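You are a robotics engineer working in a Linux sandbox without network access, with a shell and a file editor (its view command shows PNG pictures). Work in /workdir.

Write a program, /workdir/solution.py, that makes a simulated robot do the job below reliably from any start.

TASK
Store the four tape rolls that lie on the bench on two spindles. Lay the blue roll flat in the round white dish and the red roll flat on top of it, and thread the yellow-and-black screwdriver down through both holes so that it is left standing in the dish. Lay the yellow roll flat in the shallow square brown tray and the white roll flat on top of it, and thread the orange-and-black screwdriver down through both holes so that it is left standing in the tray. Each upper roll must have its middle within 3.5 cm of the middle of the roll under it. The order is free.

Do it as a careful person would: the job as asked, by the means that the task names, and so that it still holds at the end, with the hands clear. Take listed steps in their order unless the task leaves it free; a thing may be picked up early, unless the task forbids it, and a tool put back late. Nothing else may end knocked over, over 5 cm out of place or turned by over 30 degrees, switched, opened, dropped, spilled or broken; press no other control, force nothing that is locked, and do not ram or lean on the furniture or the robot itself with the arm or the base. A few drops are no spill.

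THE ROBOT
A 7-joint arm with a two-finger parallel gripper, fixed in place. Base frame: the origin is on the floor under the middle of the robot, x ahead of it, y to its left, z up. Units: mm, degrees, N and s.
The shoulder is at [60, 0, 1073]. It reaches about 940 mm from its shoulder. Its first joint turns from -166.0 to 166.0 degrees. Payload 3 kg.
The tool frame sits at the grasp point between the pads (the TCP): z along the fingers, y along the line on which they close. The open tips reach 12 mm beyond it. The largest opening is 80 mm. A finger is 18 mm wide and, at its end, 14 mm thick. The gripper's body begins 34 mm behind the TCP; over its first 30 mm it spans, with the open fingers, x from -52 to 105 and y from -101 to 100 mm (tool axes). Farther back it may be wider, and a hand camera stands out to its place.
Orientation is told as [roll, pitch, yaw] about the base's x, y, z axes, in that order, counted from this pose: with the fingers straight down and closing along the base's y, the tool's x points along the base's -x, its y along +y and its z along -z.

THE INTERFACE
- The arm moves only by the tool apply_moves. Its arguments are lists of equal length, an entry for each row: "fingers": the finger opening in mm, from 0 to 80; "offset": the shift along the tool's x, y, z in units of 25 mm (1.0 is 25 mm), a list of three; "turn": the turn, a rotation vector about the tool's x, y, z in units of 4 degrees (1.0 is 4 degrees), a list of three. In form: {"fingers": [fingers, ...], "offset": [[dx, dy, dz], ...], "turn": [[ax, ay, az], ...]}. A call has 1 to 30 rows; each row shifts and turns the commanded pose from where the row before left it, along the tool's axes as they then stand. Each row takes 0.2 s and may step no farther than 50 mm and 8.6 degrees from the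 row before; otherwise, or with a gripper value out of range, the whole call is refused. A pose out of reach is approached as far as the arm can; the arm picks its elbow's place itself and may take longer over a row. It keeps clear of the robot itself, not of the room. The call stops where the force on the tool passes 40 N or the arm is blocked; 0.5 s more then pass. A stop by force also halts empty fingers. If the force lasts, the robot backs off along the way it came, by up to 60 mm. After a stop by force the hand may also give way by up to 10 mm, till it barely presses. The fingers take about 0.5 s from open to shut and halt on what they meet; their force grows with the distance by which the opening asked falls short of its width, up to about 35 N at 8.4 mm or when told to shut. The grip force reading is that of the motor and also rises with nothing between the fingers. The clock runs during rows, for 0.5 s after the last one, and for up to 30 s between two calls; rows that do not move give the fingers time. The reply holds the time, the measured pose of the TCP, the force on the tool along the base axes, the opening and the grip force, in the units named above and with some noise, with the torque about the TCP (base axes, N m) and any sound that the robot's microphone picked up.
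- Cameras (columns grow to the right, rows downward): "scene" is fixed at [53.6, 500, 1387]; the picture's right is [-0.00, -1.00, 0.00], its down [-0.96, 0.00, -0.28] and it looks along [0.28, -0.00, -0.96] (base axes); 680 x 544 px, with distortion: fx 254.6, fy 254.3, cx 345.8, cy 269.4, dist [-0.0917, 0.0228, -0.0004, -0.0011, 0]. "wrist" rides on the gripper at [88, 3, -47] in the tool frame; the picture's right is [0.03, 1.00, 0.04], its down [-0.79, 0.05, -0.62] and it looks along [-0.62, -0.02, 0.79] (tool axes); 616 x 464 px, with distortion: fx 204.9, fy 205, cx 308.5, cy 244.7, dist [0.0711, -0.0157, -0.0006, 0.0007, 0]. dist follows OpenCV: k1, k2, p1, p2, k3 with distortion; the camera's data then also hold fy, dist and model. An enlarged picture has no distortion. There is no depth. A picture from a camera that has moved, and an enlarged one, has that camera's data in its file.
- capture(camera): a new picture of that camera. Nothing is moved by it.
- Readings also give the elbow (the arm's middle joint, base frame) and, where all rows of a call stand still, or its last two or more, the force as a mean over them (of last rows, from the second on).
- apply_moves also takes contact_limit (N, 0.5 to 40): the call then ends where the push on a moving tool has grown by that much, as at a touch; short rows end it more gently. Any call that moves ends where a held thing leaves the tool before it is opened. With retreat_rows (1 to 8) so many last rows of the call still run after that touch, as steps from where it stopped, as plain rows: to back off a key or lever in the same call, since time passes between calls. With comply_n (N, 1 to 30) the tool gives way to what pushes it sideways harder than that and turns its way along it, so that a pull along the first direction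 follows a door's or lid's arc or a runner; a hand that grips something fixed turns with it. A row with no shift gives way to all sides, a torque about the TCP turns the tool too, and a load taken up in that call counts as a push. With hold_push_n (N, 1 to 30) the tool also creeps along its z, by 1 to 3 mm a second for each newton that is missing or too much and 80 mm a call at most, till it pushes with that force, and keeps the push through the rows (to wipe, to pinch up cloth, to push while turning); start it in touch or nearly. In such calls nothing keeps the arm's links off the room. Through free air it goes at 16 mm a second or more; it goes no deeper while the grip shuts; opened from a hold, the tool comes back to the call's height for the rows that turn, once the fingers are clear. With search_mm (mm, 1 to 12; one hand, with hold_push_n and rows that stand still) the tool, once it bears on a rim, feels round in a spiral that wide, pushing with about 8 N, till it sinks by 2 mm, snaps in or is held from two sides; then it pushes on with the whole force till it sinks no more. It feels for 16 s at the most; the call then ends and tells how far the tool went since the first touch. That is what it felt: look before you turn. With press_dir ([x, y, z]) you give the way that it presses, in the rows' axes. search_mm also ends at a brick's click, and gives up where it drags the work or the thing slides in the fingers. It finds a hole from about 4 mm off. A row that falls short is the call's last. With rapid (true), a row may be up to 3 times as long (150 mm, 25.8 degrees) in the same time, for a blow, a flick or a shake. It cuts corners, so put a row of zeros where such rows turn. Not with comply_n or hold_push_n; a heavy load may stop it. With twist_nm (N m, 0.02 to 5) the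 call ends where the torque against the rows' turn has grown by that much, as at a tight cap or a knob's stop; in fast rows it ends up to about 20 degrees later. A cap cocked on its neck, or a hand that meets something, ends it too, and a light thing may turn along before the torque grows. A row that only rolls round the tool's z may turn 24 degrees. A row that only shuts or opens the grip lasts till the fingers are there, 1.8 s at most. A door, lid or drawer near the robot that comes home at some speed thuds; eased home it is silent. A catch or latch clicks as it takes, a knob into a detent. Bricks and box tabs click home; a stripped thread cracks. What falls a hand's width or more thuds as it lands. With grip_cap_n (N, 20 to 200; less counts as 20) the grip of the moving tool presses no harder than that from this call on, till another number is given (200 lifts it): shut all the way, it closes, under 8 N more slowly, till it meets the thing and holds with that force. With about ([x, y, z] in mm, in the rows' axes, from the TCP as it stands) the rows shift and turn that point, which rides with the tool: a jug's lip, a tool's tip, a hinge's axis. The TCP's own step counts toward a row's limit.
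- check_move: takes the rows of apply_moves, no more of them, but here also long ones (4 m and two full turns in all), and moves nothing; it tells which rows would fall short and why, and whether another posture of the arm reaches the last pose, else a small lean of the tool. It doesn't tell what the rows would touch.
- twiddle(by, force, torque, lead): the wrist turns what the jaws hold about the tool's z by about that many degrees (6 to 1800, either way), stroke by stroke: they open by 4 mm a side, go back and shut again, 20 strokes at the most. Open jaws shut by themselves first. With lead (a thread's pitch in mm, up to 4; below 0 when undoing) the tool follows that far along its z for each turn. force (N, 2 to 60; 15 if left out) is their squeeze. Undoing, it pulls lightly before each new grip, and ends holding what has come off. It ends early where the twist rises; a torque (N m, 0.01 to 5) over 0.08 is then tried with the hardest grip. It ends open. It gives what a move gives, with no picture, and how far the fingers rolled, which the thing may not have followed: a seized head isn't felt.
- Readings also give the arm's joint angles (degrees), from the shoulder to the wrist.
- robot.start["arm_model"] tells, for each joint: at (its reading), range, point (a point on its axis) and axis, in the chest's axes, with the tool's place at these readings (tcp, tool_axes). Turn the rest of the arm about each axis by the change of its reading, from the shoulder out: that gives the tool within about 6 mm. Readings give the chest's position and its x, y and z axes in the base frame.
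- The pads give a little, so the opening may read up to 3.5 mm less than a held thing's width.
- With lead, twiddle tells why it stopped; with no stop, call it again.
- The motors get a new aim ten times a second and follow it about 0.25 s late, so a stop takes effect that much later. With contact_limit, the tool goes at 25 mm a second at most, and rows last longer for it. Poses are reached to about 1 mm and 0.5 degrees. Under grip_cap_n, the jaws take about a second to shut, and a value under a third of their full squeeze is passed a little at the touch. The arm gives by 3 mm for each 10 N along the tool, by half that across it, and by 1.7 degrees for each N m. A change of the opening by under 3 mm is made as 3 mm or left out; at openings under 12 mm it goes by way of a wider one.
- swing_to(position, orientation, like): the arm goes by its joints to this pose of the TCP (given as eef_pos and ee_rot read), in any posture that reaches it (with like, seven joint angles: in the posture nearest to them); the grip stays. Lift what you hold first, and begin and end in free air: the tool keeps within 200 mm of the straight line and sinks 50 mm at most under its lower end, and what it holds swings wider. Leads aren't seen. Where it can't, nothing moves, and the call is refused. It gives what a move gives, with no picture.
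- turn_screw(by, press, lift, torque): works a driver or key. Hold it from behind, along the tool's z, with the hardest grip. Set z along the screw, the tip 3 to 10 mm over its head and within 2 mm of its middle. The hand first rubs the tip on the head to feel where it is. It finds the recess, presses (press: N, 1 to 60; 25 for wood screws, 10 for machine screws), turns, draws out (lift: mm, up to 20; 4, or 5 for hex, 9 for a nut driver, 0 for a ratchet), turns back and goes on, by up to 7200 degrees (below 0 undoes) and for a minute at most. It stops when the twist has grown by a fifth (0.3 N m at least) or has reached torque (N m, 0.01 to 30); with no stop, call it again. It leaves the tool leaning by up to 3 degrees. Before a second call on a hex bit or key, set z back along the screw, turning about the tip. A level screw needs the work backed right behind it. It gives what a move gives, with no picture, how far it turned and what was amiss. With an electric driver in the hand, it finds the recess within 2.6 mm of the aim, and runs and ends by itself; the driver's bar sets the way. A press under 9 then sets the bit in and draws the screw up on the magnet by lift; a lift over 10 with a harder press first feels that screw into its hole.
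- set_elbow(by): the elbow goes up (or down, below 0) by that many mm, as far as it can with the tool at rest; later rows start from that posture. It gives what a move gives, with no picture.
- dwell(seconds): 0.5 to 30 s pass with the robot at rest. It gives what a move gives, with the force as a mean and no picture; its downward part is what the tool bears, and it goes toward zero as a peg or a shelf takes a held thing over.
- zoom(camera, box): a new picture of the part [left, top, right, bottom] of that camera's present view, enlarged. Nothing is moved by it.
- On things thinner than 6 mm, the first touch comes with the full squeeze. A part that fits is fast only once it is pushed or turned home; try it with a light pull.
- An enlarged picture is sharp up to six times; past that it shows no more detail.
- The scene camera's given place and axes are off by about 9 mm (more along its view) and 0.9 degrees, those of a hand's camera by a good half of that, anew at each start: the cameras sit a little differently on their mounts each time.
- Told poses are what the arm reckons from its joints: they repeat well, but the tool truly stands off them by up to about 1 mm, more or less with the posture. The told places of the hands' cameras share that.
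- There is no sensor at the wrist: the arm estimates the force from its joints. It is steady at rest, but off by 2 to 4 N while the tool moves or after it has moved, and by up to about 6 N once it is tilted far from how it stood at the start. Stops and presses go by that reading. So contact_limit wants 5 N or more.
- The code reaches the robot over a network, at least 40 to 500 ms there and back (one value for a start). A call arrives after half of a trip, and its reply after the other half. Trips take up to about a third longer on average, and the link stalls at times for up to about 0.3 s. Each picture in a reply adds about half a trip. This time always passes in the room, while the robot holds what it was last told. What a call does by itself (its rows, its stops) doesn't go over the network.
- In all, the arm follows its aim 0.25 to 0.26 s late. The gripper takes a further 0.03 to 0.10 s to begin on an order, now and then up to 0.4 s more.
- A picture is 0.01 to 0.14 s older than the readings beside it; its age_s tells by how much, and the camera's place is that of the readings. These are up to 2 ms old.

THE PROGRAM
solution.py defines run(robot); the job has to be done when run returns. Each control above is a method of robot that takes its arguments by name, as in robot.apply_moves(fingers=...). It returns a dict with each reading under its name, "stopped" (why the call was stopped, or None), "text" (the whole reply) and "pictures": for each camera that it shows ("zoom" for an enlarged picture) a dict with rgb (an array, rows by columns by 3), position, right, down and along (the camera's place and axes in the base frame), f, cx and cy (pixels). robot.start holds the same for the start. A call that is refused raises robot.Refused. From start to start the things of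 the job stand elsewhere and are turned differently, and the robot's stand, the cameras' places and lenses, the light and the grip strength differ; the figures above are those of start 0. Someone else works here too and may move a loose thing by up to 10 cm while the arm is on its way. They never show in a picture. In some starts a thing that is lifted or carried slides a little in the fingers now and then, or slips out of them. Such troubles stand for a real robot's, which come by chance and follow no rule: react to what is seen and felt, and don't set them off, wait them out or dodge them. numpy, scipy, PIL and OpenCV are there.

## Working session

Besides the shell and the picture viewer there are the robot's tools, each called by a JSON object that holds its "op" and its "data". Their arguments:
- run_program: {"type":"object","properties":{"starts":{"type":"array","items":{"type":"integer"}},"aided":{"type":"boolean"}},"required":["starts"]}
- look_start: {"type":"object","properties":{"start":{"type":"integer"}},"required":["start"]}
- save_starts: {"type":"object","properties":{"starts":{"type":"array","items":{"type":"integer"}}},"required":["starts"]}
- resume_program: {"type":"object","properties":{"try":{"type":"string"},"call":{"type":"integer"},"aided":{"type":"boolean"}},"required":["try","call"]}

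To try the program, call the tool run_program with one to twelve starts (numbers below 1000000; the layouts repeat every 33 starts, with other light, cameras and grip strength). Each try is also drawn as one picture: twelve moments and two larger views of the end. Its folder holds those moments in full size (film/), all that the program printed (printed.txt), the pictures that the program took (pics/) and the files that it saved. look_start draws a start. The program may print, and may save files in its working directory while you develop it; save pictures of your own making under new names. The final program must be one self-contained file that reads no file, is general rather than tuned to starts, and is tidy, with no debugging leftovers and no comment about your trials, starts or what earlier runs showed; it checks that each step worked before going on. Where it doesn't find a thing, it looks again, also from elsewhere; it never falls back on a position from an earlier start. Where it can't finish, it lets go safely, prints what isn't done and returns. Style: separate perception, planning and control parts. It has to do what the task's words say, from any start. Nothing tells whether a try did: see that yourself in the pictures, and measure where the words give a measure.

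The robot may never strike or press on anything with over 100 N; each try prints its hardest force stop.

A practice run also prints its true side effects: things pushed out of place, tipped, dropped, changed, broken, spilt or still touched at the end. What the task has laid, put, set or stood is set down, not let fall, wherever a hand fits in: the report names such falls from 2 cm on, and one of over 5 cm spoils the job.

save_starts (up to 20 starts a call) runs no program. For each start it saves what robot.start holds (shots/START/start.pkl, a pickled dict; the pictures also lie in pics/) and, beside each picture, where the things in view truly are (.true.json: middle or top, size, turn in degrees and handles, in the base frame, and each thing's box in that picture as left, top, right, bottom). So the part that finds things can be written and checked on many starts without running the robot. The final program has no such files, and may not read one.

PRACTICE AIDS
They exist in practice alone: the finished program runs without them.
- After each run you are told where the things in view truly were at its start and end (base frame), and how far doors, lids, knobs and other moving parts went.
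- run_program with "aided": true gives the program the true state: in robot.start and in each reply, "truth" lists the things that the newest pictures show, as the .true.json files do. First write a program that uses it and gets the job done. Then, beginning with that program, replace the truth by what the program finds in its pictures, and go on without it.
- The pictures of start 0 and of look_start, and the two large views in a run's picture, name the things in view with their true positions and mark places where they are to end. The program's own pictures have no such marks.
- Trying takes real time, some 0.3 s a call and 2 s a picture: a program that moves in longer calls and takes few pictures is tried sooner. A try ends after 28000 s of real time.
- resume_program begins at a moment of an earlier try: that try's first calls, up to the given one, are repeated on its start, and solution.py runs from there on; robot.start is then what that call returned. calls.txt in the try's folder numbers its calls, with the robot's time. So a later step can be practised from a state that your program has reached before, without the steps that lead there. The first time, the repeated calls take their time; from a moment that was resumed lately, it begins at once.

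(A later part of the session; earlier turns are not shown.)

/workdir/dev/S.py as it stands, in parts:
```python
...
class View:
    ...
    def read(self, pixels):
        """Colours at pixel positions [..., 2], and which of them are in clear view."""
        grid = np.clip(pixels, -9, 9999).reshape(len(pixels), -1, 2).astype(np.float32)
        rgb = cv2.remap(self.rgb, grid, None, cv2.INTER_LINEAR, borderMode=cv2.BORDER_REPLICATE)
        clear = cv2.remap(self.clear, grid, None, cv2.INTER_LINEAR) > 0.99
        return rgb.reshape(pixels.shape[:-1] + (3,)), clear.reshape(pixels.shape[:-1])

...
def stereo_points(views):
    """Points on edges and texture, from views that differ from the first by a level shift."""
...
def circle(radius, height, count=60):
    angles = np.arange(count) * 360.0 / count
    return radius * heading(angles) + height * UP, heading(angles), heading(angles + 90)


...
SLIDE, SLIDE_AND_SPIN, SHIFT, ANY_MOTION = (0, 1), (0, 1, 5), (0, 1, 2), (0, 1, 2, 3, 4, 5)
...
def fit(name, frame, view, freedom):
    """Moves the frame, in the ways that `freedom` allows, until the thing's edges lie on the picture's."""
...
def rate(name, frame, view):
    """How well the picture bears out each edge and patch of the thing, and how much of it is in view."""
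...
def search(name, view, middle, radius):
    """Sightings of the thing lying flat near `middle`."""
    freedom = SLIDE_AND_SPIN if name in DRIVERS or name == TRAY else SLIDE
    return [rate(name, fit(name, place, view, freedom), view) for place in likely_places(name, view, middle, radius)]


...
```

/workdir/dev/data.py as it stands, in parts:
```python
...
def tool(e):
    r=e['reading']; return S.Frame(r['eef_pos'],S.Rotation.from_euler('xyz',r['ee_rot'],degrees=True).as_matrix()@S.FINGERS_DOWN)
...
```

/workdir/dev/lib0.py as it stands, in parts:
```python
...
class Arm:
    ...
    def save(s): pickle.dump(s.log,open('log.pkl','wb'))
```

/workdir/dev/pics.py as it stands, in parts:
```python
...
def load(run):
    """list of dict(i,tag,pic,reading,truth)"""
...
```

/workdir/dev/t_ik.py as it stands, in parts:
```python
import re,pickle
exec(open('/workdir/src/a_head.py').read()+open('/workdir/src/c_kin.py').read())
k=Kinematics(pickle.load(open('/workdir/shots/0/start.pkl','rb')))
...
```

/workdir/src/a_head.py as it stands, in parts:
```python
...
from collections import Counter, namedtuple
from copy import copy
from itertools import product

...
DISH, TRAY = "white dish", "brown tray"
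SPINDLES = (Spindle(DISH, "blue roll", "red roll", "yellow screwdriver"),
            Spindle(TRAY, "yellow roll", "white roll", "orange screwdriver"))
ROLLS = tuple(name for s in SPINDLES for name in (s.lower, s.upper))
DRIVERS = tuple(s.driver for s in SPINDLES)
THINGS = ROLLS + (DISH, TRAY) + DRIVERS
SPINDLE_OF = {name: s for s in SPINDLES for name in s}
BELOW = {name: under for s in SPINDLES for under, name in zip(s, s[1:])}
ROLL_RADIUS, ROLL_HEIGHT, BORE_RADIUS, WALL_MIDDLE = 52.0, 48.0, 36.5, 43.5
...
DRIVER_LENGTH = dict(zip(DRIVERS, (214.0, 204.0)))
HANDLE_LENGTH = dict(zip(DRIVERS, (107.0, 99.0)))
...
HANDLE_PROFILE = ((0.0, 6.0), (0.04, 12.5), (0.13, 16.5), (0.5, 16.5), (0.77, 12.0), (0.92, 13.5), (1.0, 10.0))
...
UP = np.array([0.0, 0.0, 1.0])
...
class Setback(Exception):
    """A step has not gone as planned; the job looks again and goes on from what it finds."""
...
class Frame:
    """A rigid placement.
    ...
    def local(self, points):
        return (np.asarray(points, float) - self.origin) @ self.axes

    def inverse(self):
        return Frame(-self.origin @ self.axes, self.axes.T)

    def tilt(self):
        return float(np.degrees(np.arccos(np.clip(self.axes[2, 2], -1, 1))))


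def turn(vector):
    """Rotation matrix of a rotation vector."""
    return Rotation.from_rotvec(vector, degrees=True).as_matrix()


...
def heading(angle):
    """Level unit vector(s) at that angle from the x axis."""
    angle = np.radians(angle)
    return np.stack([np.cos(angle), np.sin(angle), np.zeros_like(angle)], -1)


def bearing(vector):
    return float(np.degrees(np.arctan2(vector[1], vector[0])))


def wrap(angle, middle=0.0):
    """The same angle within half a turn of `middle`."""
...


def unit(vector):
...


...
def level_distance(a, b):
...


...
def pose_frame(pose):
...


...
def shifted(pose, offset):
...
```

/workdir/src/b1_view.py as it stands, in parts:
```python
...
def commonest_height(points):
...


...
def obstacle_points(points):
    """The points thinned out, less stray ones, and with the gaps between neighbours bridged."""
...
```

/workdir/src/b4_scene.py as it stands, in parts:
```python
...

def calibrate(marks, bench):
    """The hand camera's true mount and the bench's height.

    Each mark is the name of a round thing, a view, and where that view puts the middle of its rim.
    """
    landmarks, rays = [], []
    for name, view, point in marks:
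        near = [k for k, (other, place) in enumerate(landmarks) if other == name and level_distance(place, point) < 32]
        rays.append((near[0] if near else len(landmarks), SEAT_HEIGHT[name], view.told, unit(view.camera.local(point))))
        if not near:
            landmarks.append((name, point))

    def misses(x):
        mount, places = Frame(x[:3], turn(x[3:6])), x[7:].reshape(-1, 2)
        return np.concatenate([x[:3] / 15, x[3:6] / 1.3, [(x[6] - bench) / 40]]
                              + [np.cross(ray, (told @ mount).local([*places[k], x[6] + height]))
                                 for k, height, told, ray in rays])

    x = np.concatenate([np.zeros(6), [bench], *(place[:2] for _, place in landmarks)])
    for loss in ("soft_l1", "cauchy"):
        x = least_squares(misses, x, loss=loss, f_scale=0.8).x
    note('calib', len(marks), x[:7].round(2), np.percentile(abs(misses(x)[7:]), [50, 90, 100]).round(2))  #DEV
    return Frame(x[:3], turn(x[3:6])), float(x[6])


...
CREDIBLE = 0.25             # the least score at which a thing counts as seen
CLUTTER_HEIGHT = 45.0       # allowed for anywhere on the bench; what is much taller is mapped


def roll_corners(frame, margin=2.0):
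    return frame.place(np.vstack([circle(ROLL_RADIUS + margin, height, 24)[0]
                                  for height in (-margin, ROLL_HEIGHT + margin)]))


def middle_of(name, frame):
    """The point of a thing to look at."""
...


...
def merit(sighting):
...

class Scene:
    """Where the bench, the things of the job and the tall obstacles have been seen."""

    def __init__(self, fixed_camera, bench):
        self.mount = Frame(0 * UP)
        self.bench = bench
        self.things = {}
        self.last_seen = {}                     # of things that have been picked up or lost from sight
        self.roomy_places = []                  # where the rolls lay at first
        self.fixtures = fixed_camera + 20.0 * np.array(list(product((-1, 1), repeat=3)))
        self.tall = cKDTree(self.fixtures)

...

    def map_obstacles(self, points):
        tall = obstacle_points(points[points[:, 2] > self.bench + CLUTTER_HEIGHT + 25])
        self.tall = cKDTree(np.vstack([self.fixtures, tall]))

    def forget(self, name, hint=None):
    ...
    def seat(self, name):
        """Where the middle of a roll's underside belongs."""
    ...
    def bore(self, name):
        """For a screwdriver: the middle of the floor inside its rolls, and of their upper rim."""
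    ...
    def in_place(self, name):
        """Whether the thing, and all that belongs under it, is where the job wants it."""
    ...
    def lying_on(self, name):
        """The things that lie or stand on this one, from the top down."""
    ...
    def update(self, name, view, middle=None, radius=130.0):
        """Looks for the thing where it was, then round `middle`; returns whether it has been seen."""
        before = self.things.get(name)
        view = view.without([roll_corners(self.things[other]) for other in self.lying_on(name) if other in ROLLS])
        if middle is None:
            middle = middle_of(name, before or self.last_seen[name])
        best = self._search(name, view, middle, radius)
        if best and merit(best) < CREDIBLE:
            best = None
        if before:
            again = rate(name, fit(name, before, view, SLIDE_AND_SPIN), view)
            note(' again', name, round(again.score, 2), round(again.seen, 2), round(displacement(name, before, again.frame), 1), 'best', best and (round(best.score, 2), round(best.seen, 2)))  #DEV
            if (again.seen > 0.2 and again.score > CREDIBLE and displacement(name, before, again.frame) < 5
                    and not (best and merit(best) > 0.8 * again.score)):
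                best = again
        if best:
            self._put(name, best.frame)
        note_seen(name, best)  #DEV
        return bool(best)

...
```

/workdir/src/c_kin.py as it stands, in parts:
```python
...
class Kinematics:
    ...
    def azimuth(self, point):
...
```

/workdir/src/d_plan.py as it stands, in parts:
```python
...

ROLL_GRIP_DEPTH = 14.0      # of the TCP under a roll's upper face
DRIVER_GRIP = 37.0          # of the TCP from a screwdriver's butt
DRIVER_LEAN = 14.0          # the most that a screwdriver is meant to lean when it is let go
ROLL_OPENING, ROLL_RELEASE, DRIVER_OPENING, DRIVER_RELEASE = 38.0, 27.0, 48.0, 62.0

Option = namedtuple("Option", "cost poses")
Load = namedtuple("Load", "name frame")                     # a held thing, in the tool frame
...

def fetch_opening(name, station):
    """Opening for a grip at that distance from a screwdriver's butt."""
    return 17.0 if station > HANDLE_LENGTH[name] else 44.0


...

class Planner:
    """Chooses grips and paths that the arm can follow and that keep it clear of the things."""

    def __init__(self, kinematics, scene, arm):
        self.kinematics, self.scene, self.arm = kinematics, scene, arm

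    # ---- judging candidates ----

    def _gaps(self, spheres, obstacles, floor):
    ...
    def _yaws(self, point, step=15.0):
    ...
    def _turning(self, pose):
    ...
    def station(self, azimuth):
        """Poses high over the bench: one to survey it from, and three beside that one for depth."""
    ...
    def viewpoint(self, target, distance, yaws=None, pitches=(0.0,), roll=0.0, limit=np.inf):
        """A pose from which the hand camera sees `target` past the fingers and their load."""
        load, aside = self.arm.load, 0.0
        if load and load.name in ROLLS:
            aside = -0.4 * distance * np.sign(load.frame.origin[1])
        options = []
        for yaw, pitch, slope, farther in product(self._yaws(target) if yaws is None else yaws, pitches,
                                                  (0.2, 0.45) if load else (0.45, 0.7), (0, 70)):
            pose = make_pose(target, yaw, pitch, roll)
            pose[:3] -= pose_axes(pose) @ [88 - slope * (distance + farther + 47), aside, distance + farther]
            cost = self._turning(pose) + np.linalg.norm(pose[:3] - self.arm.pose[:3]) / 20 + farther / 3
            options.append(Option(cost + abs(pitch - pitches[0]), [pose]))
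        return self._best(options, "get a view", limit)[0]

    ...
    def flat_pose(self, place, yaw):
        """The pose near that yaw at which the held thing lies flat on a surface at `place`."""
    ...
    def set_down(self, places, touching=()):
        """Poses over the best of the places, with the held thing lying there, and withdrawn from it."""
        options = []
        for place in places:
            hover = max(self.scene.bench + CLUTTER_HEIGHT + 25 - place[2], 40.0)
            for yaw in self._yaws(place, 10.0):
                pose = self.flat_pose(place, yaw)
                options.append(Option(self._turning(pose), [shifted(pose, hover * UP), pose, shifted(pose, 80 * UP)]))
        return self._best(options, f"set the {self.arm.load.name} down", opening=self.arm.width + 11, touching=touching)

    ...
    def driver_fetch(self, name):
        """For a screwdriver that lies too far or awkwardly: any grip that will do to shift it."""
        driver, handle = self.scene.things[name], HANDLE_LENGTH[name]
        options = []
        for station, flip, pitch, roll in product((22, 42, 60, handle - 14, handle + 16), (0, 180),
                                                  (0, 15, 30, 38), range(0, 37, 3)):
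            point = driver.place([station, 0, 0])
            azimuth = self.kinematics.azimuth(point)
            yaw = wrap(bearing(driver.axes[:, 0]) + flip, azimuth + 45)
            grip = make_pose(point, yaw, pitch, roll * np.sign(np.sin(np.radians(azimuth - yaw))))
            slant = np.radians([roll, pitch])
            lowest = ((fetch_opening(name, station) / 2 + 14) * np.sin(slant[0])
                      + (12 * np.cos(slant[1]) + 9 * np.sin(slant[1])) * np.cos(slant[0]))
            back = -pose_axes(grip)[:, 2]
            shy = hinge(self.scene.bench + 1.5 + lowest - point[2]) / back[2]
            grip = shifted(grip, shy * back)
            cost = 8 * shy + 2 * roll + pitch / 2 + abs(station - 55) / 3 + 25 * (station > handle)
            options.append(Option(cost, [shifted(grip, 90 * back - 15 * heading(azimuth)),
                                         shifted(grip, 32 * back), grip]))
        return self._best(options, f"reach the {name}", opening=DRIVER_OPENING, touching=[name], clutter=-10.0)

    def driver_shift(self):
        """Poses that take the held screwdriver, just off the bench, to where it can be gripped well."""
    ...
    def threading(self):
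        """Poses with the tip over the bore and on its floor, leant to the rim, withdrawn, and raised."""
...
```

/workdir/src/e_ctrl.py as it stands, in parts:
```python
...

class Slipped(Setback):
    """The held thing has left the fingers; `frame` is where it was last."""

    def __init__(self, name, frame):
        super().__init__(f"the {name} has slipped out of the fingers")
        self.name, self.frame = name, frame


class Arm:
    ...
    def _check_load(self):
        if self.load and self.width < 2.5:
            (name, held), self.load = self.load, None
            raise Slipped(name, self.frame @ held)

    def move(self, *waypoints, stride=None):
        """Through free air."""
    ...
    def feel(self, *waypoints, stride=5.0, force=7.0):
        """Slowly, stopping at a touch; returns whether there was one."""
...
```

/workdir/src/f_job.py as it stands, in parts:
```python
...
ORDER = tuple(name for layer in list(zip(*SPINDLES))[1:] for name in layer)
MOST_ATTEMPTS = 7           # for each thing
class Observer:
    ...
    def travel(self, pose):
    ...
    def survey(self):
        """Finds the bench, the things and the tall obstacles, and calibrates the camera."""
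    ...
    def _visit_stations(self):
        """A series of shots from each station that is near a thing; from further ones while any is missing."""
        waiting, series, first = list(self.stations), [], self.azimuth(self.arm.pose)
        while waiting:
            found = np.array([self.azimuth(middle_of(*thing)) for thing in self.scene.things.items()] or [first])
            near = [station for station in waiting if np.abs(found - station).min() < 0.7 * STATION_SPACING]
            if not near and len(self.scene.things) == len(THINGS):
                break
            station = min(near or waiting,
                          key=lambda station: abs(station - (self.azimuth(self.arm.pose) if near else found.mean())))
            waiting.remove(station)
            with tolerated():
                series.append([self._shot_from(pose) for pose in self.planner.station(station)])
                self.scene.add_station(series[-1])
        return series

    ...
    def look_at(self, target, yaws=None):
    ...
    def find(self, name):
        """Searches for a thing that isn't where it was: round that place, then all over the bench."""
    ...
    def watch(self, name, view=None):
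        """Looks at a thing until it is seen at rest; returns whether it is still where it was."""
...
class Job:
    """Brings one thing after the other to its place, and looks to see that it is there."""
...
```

```bash
cd /workdir && python3 - <<'EOF'
import re
def sub(path, a, b, n=1):
    s=open(path).read(); assert s.count(a)>=1,(path,a); open(path,'w').write(s.replace(a,b) if n==0 else s.replace(a,b,n))
sub('src/a_head.py','from copy import copy\n','from contextlib import suppress\nfrom copy import copy\n')
sub('src/a_head.py','SPINDLE_OF =','ROUND_THINGS = ROLLS + (DISH,)\nSPINDLE_OF =')
sub('src/e_ctrl.py','class Slipped(Setback):','class Slipped(Exception):')
sub('src/e_ctrl.py','self.width < 2.5','self.width < 1.5')
sub('src/f_job.py','tolerated()','suppress(Setback)',0)
sub('src/b4_scene.py','''def roll_corners(frame, margin=2.0):
    return frame.place(np.vstack([circle(ROLL_RADIUS + margin, height, 24)[0]
                                  for height in (-margin, ROLL_HEIGHT + margin)]))
''','''def outline(name, frame, margin=2.0):
    """The corners of a convex body round a roll or a screwdriver's handle."""
    if name in ROLLS:
        rings = [circle(ROLL_RADIUS + margin, height, 24)[0] for height in (-margin, ROLL_HEIGHT + margin)]
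    else:
        rings = [circle(radius + margin, share * HANDLE_LENGTH[name], 12)[0][:, ::-1] for share, radius in HANDLE_PROFILE]
    return frame.place(np.vstack(rings))


def ahead_of(view):
    """The middle of what a survey's view covers, at the camera's height."""
    return view.camera.origin + 230 * heading(bearing(view.camera.axes[:, 2]))
''')
sub('src/b4_scene.py','CLUTTER_HEIGHT = 45.0 ','SURVEY_RADIUS = 400.0       # of what a survey\'s view covers\nCLUTTER_HEIGHT = 45.0 ')
sub('src/b4_scene.py','def calibrate(marks, bench):','def fit_mount(marks, bench):')
sub('src/b4_scene.py','''class Scene:''','''def refit_held(name, held, tool, view):
    """How a held thing lies in the tool's frame now, if the view shows that; else as before."""
    best = rate(name, fit(name, tool @ held, view, ANY_MOTION), view)
    note_held(name, tool, held, best)  #DEV
    return tool.inverse() @ best.frame if best.score > 0.5 and name in ROLLS else held


class Scene:''')
sub('src/b4_scene.py','''    def map_obstacles(self, points):
        tall = obstacle_points(points[points[:, 2] > self.bench + CLUTTER_HEIGHT + 25])
        self.tall = cKDTree(np.vstack([self.fixtures, tall]))
''','''    def add_station(self, shots):
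        """Takes in the bench's height and the things that these shots show better than any before."""
        views = [self.view(shot) for shot in shots]
        points = stereo_points(views)
        middle = ahead_of(views[0])
        points = points[np.hypot(*(points - middle).T[:2]) < SURVEY_RADIUS]
        if len(points) < 300:
            return
        middle[2] = commonest_height(points)
        note('station', middle.round(), len(points))  #DEV
        for name in THINGS:
            for sighting in search(name, views[0], middle, SURVEY_RADIUS):
                if merit(sighting) > self.best_shots.get(name, [CREDIBLE])[0]:
                    self.things[name], self.best_shots[name] = sighting.frame, (merit(sighting), shots[0], middle[2])
                    note_seen(name, sighting)  #DEV
        if self.best_shots:
            self.bench = np.median([height for _, _, height in self.best_shots.values()])
        self._map_obstacles(points)

    def calibrate(self, shots):
        marks = []
        for view, name in product(map(self.view, shots), set(ROUND_THINGS) & set(self.things)):
            for rough in sorted(search(name, view, self.things[name].origin, 60.0), key=merit)[-1:]:
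                sighting = rate(name, fit(name, rough.frame, view, SHIFT), view)
                middle = middle_of(name, sighting.frame)
                if sighting.seen > 0.9 and sighting.score > 0.45 and unit(view.camera.origin - middle)[2] > 0.55:
                    marks.append((name, view, middle))
        self.mount, self.bench = fit_mount(marks, self.bench)

    def take_stock(self, series):
        """Goes through the survey's shots again with the calibrated camera."""
        self.tall = cKDTree(self.fixtures)
        for shots in series:
            self._map_obstacles(stereo_points([self.view(shot) for shot in shots]))
        for name in self.best_shots:
            self.forget(name)
        for name, (_, shot, _) in self.best_shots.items():
            self.update(name, self.view(shot), radius=60.0)
        self.roomy_places = [np.append(self.things[name].origin[:2], self.bench) for name in ROLLS if name in self.things]

    def _map_obstacles(self, points):
        tall = obstacle_points(points[points[:, 2] > self.bench + CLUTTER_HEIGHT + 25])
        self.tall = cKDTree(np.vstack([self.tall.data, tall]))
''')
sub('src/b4_scene.py','''        self.roomy_places = [] ''','''        self.best_shots = {}                    # of the survey, each with its merit and bench height
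        self.roomy_places = [] ''')
sub('src/b4_scene.py','[roll_corners(self.things[other]) for other in self.lying_on(name) if other in ROLLS]','[outline(other, self.things[other]) for other in self.lying_on(name)]')
sub('src/b4_scene.py','self.fixtures = fixed_camera + 20.0','self.fixtures = np.array(fixed_camera) + 20.0')
sub('src/d_plan.py','''def fetch_opening(name, station):
    """Opening for a grip at that distance from a screwdriver's butt."""
    return 17.0 if station > HANDLE_LENGTH[name] else 44.0
''','''def grip_sizes(name, station):
    """The thickness of a thing and the opening to grip it with; `station` is the grip's x in its frame."""
    return (16.0, ROLL_OPENING) if name in ROLLS else (5.5, 17.0) if station > HANDLE_LENGTH[name] else (31.0, DRIVER_OPENING)
''')
sub('src/d_plan.py','fetch_opening(name, station) / 2','grip_sizes(name, station)[1] / 2')
sub('src/d_plan.py','38.0, 27.0, 48.0, 62.0','38.0, 27.0, 45.0, 62.0')
sub('src/d_plan.py','''        """Poses over the best of the places, with the held thing lying there, and withdrawn from it."""
        options = []
        for place in places:
            hover = max(self.scene.bench + CLUTTER_HEIGHT + 25 - place[2], 40.0)
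            for yaw in self._yaws(place, 10.0):
                pose = self.flat_pose(place, yaw)
                options.append(Option(self._turning(pose), [shifted(pose, hover * UP), pose, shifted(pose, 80 * UP)]))
''','''        """For the best of the places: poses to see it from, over it, with the held thing lying there, and withdrawn."""
        options = []
        for place in places:
            hover = max(self.scene.bench + CLUTTER_HEIGHT + 25 - place[2], 45.0)
            for yaw in self._yaws(place, 10.0):
                pose = self.flat_pose(place, yaw)
                over = shifted(pose, hover * UP)
                past = unit((place - pose_frame(pose).place(CAMERA)) * [1, 1, 0])
                for cost, offset in ((0, 45 * past), (10, 55 * UP)):
                    options.append(Option(cost + self._turning(pose), [shifted(over, offset), over, pose, shifted(pose, 80 * UP)]))
''')
sub('src/d_plan.py','ROLL_GRIP_DEPTH = 14.0 ','CAMERA = np.array([88.0, 0.0, -47.0])                       # roughly, in the tool frame\n\nROLL_GRIP_DEPTH = 14.0 ')
sub('src/d_plan.py','[88 - slope * (distance + farther + 47), aside','[CAMERA[0] - slope * (distance + farther - CAMERA[2]), aside')
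sub('src/d_plan.py','''class Planner:''','''def corrected(pose, name, before, after):
    """The pose, moved as the thing's frame has been."""
    if name in ROLLS:
        return shifted(pose, middle_of(name, after) - middle_of(name, before))
    swing = wrap(bearing(after.axes[:, 0]) - bearing(before.axes[:, 0]))
    return np.array([*after.place(before.local(pose[:3])), pose[3] + swing, *pose[4:]])


class Planner:''')
open('src/f_job.py','a').write('''        self.attempts = Counter()

    def run(self):
        self.observer.survey()
        while name := self._next() or self._next_after_inspection():
            self.attempts[name] += 1
            note('STEP', name, self.attempts[name])  #DEV
            self._attempt(self._bring, name)

    def finish(self):
        """Leaves the hand empty and clear; returns the things that are not in their places."""
        for step in (self._put_aside, self._lower_and_let_go):
            if self.arm.load:
                self._attempt(step)
        self._attempt(self._stand_back)
        return [name for name in ORDER if not self.scene.in_place(name)]

    def _next(self):
        for name in ORDER:
            ready = BELOW[name] not in BELOW or self.scene.in_place(BELOW[name])
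            if ready and not self.scene.in_place(name) and self.attempts[name] < MOST_ATTEMPTS:
                return name
        return None

    def _next_after_inspection(self):
        for spindle in reversed(SPINDLES):
            self._attempt(self._inspect, spindle)
        return self._next()

    def _attempt(self, step, *arguments):
        try:
            step(*arguments)
        except Slipped as slip:
            print(f"Setback: {slip}.")
            note('SLIP', slip)  #DEV
            self.scene.forget(slip.name, slip.frame)
        except Setback as setback:
            print(f"Setback: {setback}.")
            note('SETBACK', setback, self.arm.pose.round())  #DEV
            if step != self._back_off:
                self._attempt(self._back_off)

    def _back_off(self):
        if self.arm.pose[2] < self.scene.bench + 330:
            self.arm.feel(shifted(self.arm.pose, 50 * UP - 10 * heading(self.observer.azimuth(self.arm.pose))), force=10)

    def _stand_back(self):
        self.observer.travel(self.planner.station(self.observer.azimuth(self.arm.pose))[0])

    def _inspect(self, spindle):
        """Looks at what can be seen of a spindle: its top roll, its screwdriver and the tray."""
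        stack = [name for name in spindle[:3] if self.scene.in_place(name)]
        if stack and not self.arm.load:
            self.arm.opening = 0.0
            view = self.observer.look_at(middle_of(stack[-1], self.scene.things[stack[-1]]) + 30 * UP)
            for name in (stack[-1], spindle.driver, TRAY):
                if name in spindle and self.scene.in_place(name) and not self.observer.watch(name, view):
                    view = None

    def _bring(self, name):
        if self.arm.load and (self.arm.load.name != name or self.attempts[name] % 2):
            self._put_aside()
        if BELOW[name] not in self.scene.things:
            self.observer.find(BELOW[name])
        if not self.arm.load:
            if name not in self.scene.things:
                self.observer.find(name)
            if self.scene.in_place(name):
                return
            for other in dict.fromkeys(self.scene.lying_on(name) + self.scene.lying_on(BELOW[name])):
                if other != name:
                    self._pick_up(other)
                    self._put_aside()
            self._pick_up(name)
        if name in ROLLS:
            self._lay(name)
        else:
            self._thread(name)

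    # ---- taking ----

    def _pick_up(self, name):
        if name in ROLLS:
            self._seize(name, self.planner.roll_grip)
        else:
            try:
                self._seize(name, self.planner.driver_grip)
            except OutOfReach:
                self._fetch(name)
                self._seize(name, self.planner.driver_grip)
        self.arm.move(*self.way_back, stride=18)

    def _seize(self, name, plan):
        """Comes down on a thing, following it if it moves, and closes the fingers on it."""
        arm, things = self.arm, self.scene.things
        for _ in range(6):
            planned = things[name]
            look, above, grip = plan(name)
            thickness, opening = grip_sizes(name, planned.local(grip[:3])[0])
            arm.opening = opening
            self.observer.travel(look)
            if self.observer.watch(name):
                arm.move(corrected(above, name, planned, things[name]), stride=20)
                if self.observer.watch(name):
                    break
        else:
            raise Setback(f"the {name} does not stay where it is")
        above, grip = (corrected(pose, name, planned, things[name]) for pose in (above, grip))
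        self.way_back = above, look
        arm.feel(above, grip, stride=4)
        if np.linalg.norm(arm.pose[:3] - grip[:3]) < 4:
            arm.grip(0.0)
            if abs(arm.width - thickness) < thickness / 4 + 2.5:
                arm.load = Load(name, arm.frame.inverse() @ things[name])
                self.scene.forget(name)
                return
            note('width', arm.width)  #DEV
            arm.grip(opening)
        arm.move(above, look, stride=18)
        raise Setback(f"the fingers have missed the {name}")

    def _fetch(self, name):
        """Shifts a screwdriver to where it can be gripped for threading."""
        self._seize(name, self.planner.driver_fetch)
        self.arm.feel(*self.planner.driver_shift(), force=10)
        self.arm.feel(shifted(self.arm.pose, -8 * UP), stride=1.5, force=5)
        self._let_go()
        self.arm.move(shifted(self.arm.pose, -90 * self.arm.frame.axes[:, 2]), stride=20)
        self.observer.watch(name)

    # ---- leaving ----

    def _let_go(self):
        (name, held), self.arm.load = self.arm.load, None
        self.scene.things[name] = self.arm.frame @ held
        self.arm.grip(self.arm.width + 11)

    def _lay(self, name):
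        touching = [other for other in SPINDLE_OF[name] if other != TRAY]
        for _ in range(6):
            self._check_below(name)
            self.observer.travel(self.planner.set_down([self.scene.seat(name)], touching)[0])
            if self.observer.watch(BELOW[name]):
                return self._set_down(self.scene.seat(name))
        raise Setback(f"the {BELOW[name]} does not stay where it is")

    def _check_below(self, name):
        if not self.scene.in_place(BELOW[name]):
            raise Setback(f"the {BELOW[name]} is no longer in its place")

    def _put_aside(self):
        look, _, lying_there, _ = self.planner.set_down(self.scene.roomy_places)
        self.observer.travel(look)
        self.observer.view()
        self._set_down(min(self.scene.roomy_places, key=lambda place: level_distance(place, lying_there)))

    def _set_down(self, place):
        arm, name = self.arm, self.arm.load.name
        pose = self.planner.flat_pose(place, arm.pose[3])
        arm.move(shifted(pose, 42 * UP), stride=18)
        if arm.feel(shifted(pose, 8 * UP)):
            raise Setback(f"something is in the way of the {name}")
        touched = arm.feel(shifted(pose, 0.3 * UP), stride=1.5, force=5)
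        note('down', touched, (arm.pose - pose).round(1))  #DEV
        self._let_go()
        arm.move(shifted(arm.pose, 80 * UP), stride=20)
        self.observer.watch(name)

    def _lower_and_let_go(self):
        self.arm.feel(shifted(self.arm.pose, (self.scene.bench - self.arm.pose[2]) * UP), force=6)
        self._let_go()
        self.arm.move(shifted(self.arm.pose, -60 * self.arm.frame.axes[:, 2]), stride=15)

    def _thread(self, name):
        arm = self.arm
        for _ in range(6):
            self._check_below(name)
            yaws = self.planner.threading()[0, 3] + np.arange(-30, 31, 15)
            if self.observer.watch(BELOW[name], self.observer.look_at(self.scene.bore(name)[1], yaws)):
                break
        else:
            raise Setback(f"the {BELOW[name]} does not stay where it is")
        over, standing, leant, withdrawn, raised = self.planner.threading()
        self.observer.travel(over)
        if arm.feel(shifted(standing, 12 * UP)):
            arm.move(over, stride=15)
            raise Setback(f"the {name} has missed the holes")
        touched = arm.feel(shifted(standing, -8 * UP), stride=1.5, force=5)
        note('down', touched, (arm.pose - standing).round(1))  #DEV
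        arm.move(shifted(leant, (arm.pose[2] - standing[2] + 0.3) * UP), stride=4)
        self._let_go()
        arm.grip(DRIVER_RELEASE)
        arm.move(withdrawn, raised, stride=15)
        self._inspect(SPINDLE_OF[name])


def run(robot):
    job = Job(robot)
    try:
        job.run()
    finally:
        missing = job.finish()
        print("Not in place: " + ", ".join(missing) + "." if missing else "Both spindles are complete.")
''')
EOF
cat > dev/tail.py <<'EOF'


import pickle,time,traceback,itertools
KEY={'blue roll':'blue','red roll':'red','yellow roll':'yellow','white roll':'white',DISH:'dish',TRAY:'tray',DRIVERS[0]:'sy',DRIVERS[1]:'so'}
def parse(things,prev=None):
    o={};rolls=[]
    for x in things:
        n=x['name']
        if n=='parcel tape roll': rolls.append(x)
        elif n=='trinket dish' and 'centre' in x:o['dish']=x
        elif n=='brown tray':o['tray']=dict(x,centre=x['top'])
        elif n=='tray':o['tray']=x
        elif n=='flat screwdriver':o['sy']=x
        elif n=='cross screwdriver':o['so']=x
    names=['blue','red','yellow','white']
    if 0<len(rolls)<4 and prev and all(k in prev for k in names):
        names=min(itertools.combinations(names,len(rolls)),key=lambda c:sum(np.linalg.norm(np.subtract(prev[k]['centre'],r['centre']))**.3 for k,r in zip(c,rolls)))
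    for k,r in zip(names,rolls):o[k]=r
    return o
def true_frame(n,x,B):
    c=np.array(x['centre'],float); A=turn([0,0,x['yaw']])
    if n in DRIVERS:
        d=unit(c-np.array(x['handles'][0])); A=turn(bearing(d)*UP)@turn([0,-np.degrees(np.arcsin(d[2])),0])
        return Frame(c-A[:,0]*DRIVER_LENGTH[n]/2,A)
    return Frame([c[0],c[1],c[2]-24 if n in ROLLS else B],A)
class Spy:
    def __init__(s,r):
        s.r=r; s.start=r.start; s.Refused=r.Refused; s.t=parse(r.start.get('truth',[])); s.job=None
        s.log=[('start',{},{k:(v if k!='pictures' else {c:{a:b for a,b in p.items() if a!='rgb'} for c,p in v.items()}) for k,v in r.start.items()})]
        s.B=s.t['dish']['foot_top_z'][0] if 'dish' in s.t else 0
    def __getattr__(s,n):
        def f(**kw):
            rep=getattr(s.r,n)(**kw); s.t.update(parse(rep.get('truth',[]),s.t)); j=s.job
            tag='/'.join(x.name for x in traceback.extract_stack() if x.name[0]=='_' and x.name not in('_attempt','_bring','_apply','_follow') or x.name in('find','feel','grip'))
            if n=='capture': kw=dict(kw,state=dict(things={k:(v.origin,v.axes) for k,v in j.scene.things.items()},load=j.arm.load and (j.arm.load.name,j.arm.load.frame.origin,j.arm.load.frame.axes),bench=j.scene.bench,mount=(j.scene.mount.origin,j.scene.mount.axes)),true=dict(s.t))
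            s.log.append((n,dict(kw,tag=tag),{k:(v if k!='pictures' else {c:{a:b for a,b in p.items() if a!='rgb'} for c,p in v.items()}) for k,v in rep.items()}))
            if rep.get('stopped'): note('stopped',tag,rep['stopped'][:90])
            return rep
        return f
SPY=None; OUT=None
def note(*a):
    if SPY: print(len(SPY.log)-1,*a,file=OUT,flush=True)
    elif OUT: print(*a,file=OUT)
def true_error(name,frame):
    if not SPY or KEY[name] not in SPY.t: return ''
    x=SPY.t[KEY[name]]; t=true_frame(name,x,SPY.B)
    if name in DRIVERS: return 'err %s tip %s'%((frame.place([37,0,0])-t.place([37,0,0])).round(1),(frame.place([210,0,0])-t.place([210,0,0])).round(1))
    return 'err %s tilt %.1f/%s'%((frame.place(24*UP)-t.place(24*UP)).round(1),frame.tilt(),x.get('tilt'))
def note_seen(name,best):
    note(' seen',name,*(('%.2f %.2f'%(best.score,best.seen),best.frame.origin.round(),true_error(name,best.frame)) if best else ['NONE']))
def note_held(name,tool,held,best):
    f=tool.inverse()@best.frame
    note(' held',name,'%.2f %.2f'%(best.score,best.seen),held.origin.round(1),f.origin.round(1),true_error(name,best.frame),'| was',true_error(name,tool@held))
def note_plan(planner,purpose,costs,paths):
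    note(' plan',purpose,'cost %.0f'%costs.min(),'ok %d/%d'%(np.isfinite(costs).sum(),len(costs)),paths[np.argmin(costs)][-1 if purpose!='travel' else 0].round(),'cpu %.0f'%time.process_time())
np.set_printoptions(suppress=True,linewidth=200)
real_run=run; real_init=Job.__init__
def spy_init(self,robot): real_init(self,robot); robot.job=self
def run(robot):
    global SPY,OUT
    SPY=Spy(robot); OUT=open('dev.txt','w'); Job.__init__=spy_init
    try: real_run(SPY)
    except Exception: note(traceback.format_exc()); print(traceback.format_exc()[-600:])
    finally:
        note('END',{k:(np.round(v['centre']).tolist(),v.get('tilt')) for k,v in SPY.t.items()},'bench err %.1f'%(SPY.job.scene.bench-SPY.B))
        OUT.close(); pickle.dump(SPY.log,open('log.pkl','wb')); np.save('tall.npy',SPY.job.scene.tall.data)
EOF
cat > dev/build.sh <<'EOF'
cd /workdir; cat src/a_head.py src/b*_*.py src/c_kin.py src/d_plan.py src/e_ctrl.py src/f_job.py dev/tail.py > dev/S.py; cp dev/S.py solution.py
EOF
sh dev/build.sh; python3 -c "
import sys; sys.path.insert(0,'dev'); import S; print(S.ORDER); print(sys.version)"
```

```text
('blue roll', 'yellow roll', 'red roll', 'white roll', 'yellow screwdriver', 'orange screwdriver')
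3.13.15 (main, Aug  5 2026, 12:25:43) [GCC 15.3.0]
```

{"op": "run_program", "data": {"starts": [0], "aided": true}}

```text
start 0: the program ran to its end; ended at 332 s after 172 calls; force stops 0; side effects: none; picture: runs/011_start0/film.png
truly, at the start (base frame, mm): parcel tape roll middle [658.0, 205.0, 843.0], turned -139.0 degrees; trinket dish middle [648.0, 344.0, 831.0], turned -151.0 degrees; parcel tape roll middle [842.0, 62.0, 843.0], turned 28.0 degrees; flat screwdriver middle [297.0, 650.0, 834.0], turned -139.0 degrees; trinket dish top [648.0, 344.0, 827.0], turned -151.0 degrees; parcel tape roll middle [309.0, 526.0, 843.0], turned 120.0 degrees; brown tray top [524.0, 477.0, 822.0], turned -48.0 degrees; parcel tape roll middle [813.0, 248.0, 843.0], turned 150.0 degrees; cross screwdriver middle [162.0, 750.0, 834.0], turned -176.0 degrees
truly, at the end (base frame, mm): parcel tape roll middle [648.0, 346.0, 867.0], turned 7.0 degrees; trinket dish middle [648.0, 344.0, 831.0], turned -151.0 degrees; parcel tape roll middle [648.0, 346.0, 915.0], turned 108.0 degrees; flat screwdriver middle [666.0, 341.0, 933.0], turned 178.0 degrees; parcel tape roll middle [525.0, 478.0, 847.0], turned 174.0 degrees; parcel tape roll middle [525.0, 478.0, 895.0], turned 165.0 degrees; cross screwdriver middle [555.0, 484.0, 923.0], turned -170.0 degrees; tray middle [524.0, 477.0, 834.0], turned -48.0 degrees
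truly, parts that move: order carton front flap turns from 0 (shut) to 170 (open) degrees: 138.5 at the start, 138.5 to 138.5 on the way, 138.5 at the end; order carton right flap turns from 0 (shut) to 170 (open) degrees: 146.4 at the start, 146.4 to 146.4 on the way, 146.4 at the end; order carton left flap turns from 0 (shut) to 170 (open) degrees: 146.2 at the start, 146.2 to 146.2 on the way, 146.2 at the end; postal scale tare button slides from 0 (shut) to 3 (open) mm: -0 at the start, -0 to -0 on the way, -0 at the end; postal scale power switch turns from -10 (shut) to 10 (open) degrees: -10 at the start, -10 to -10 on the way, -10 at the end; barcode scanner power switch turns from -10 (shut) to 10 (open) degrees: -10 at the start, -10 to -10 on the way, -10 at the end; order carton back flap turns from 0 (shut) to 170 (open) degrees: 120.5 at the start, 120.5 to 120.5 on the way, 120.5 at the end
Both spindles are complete.
```

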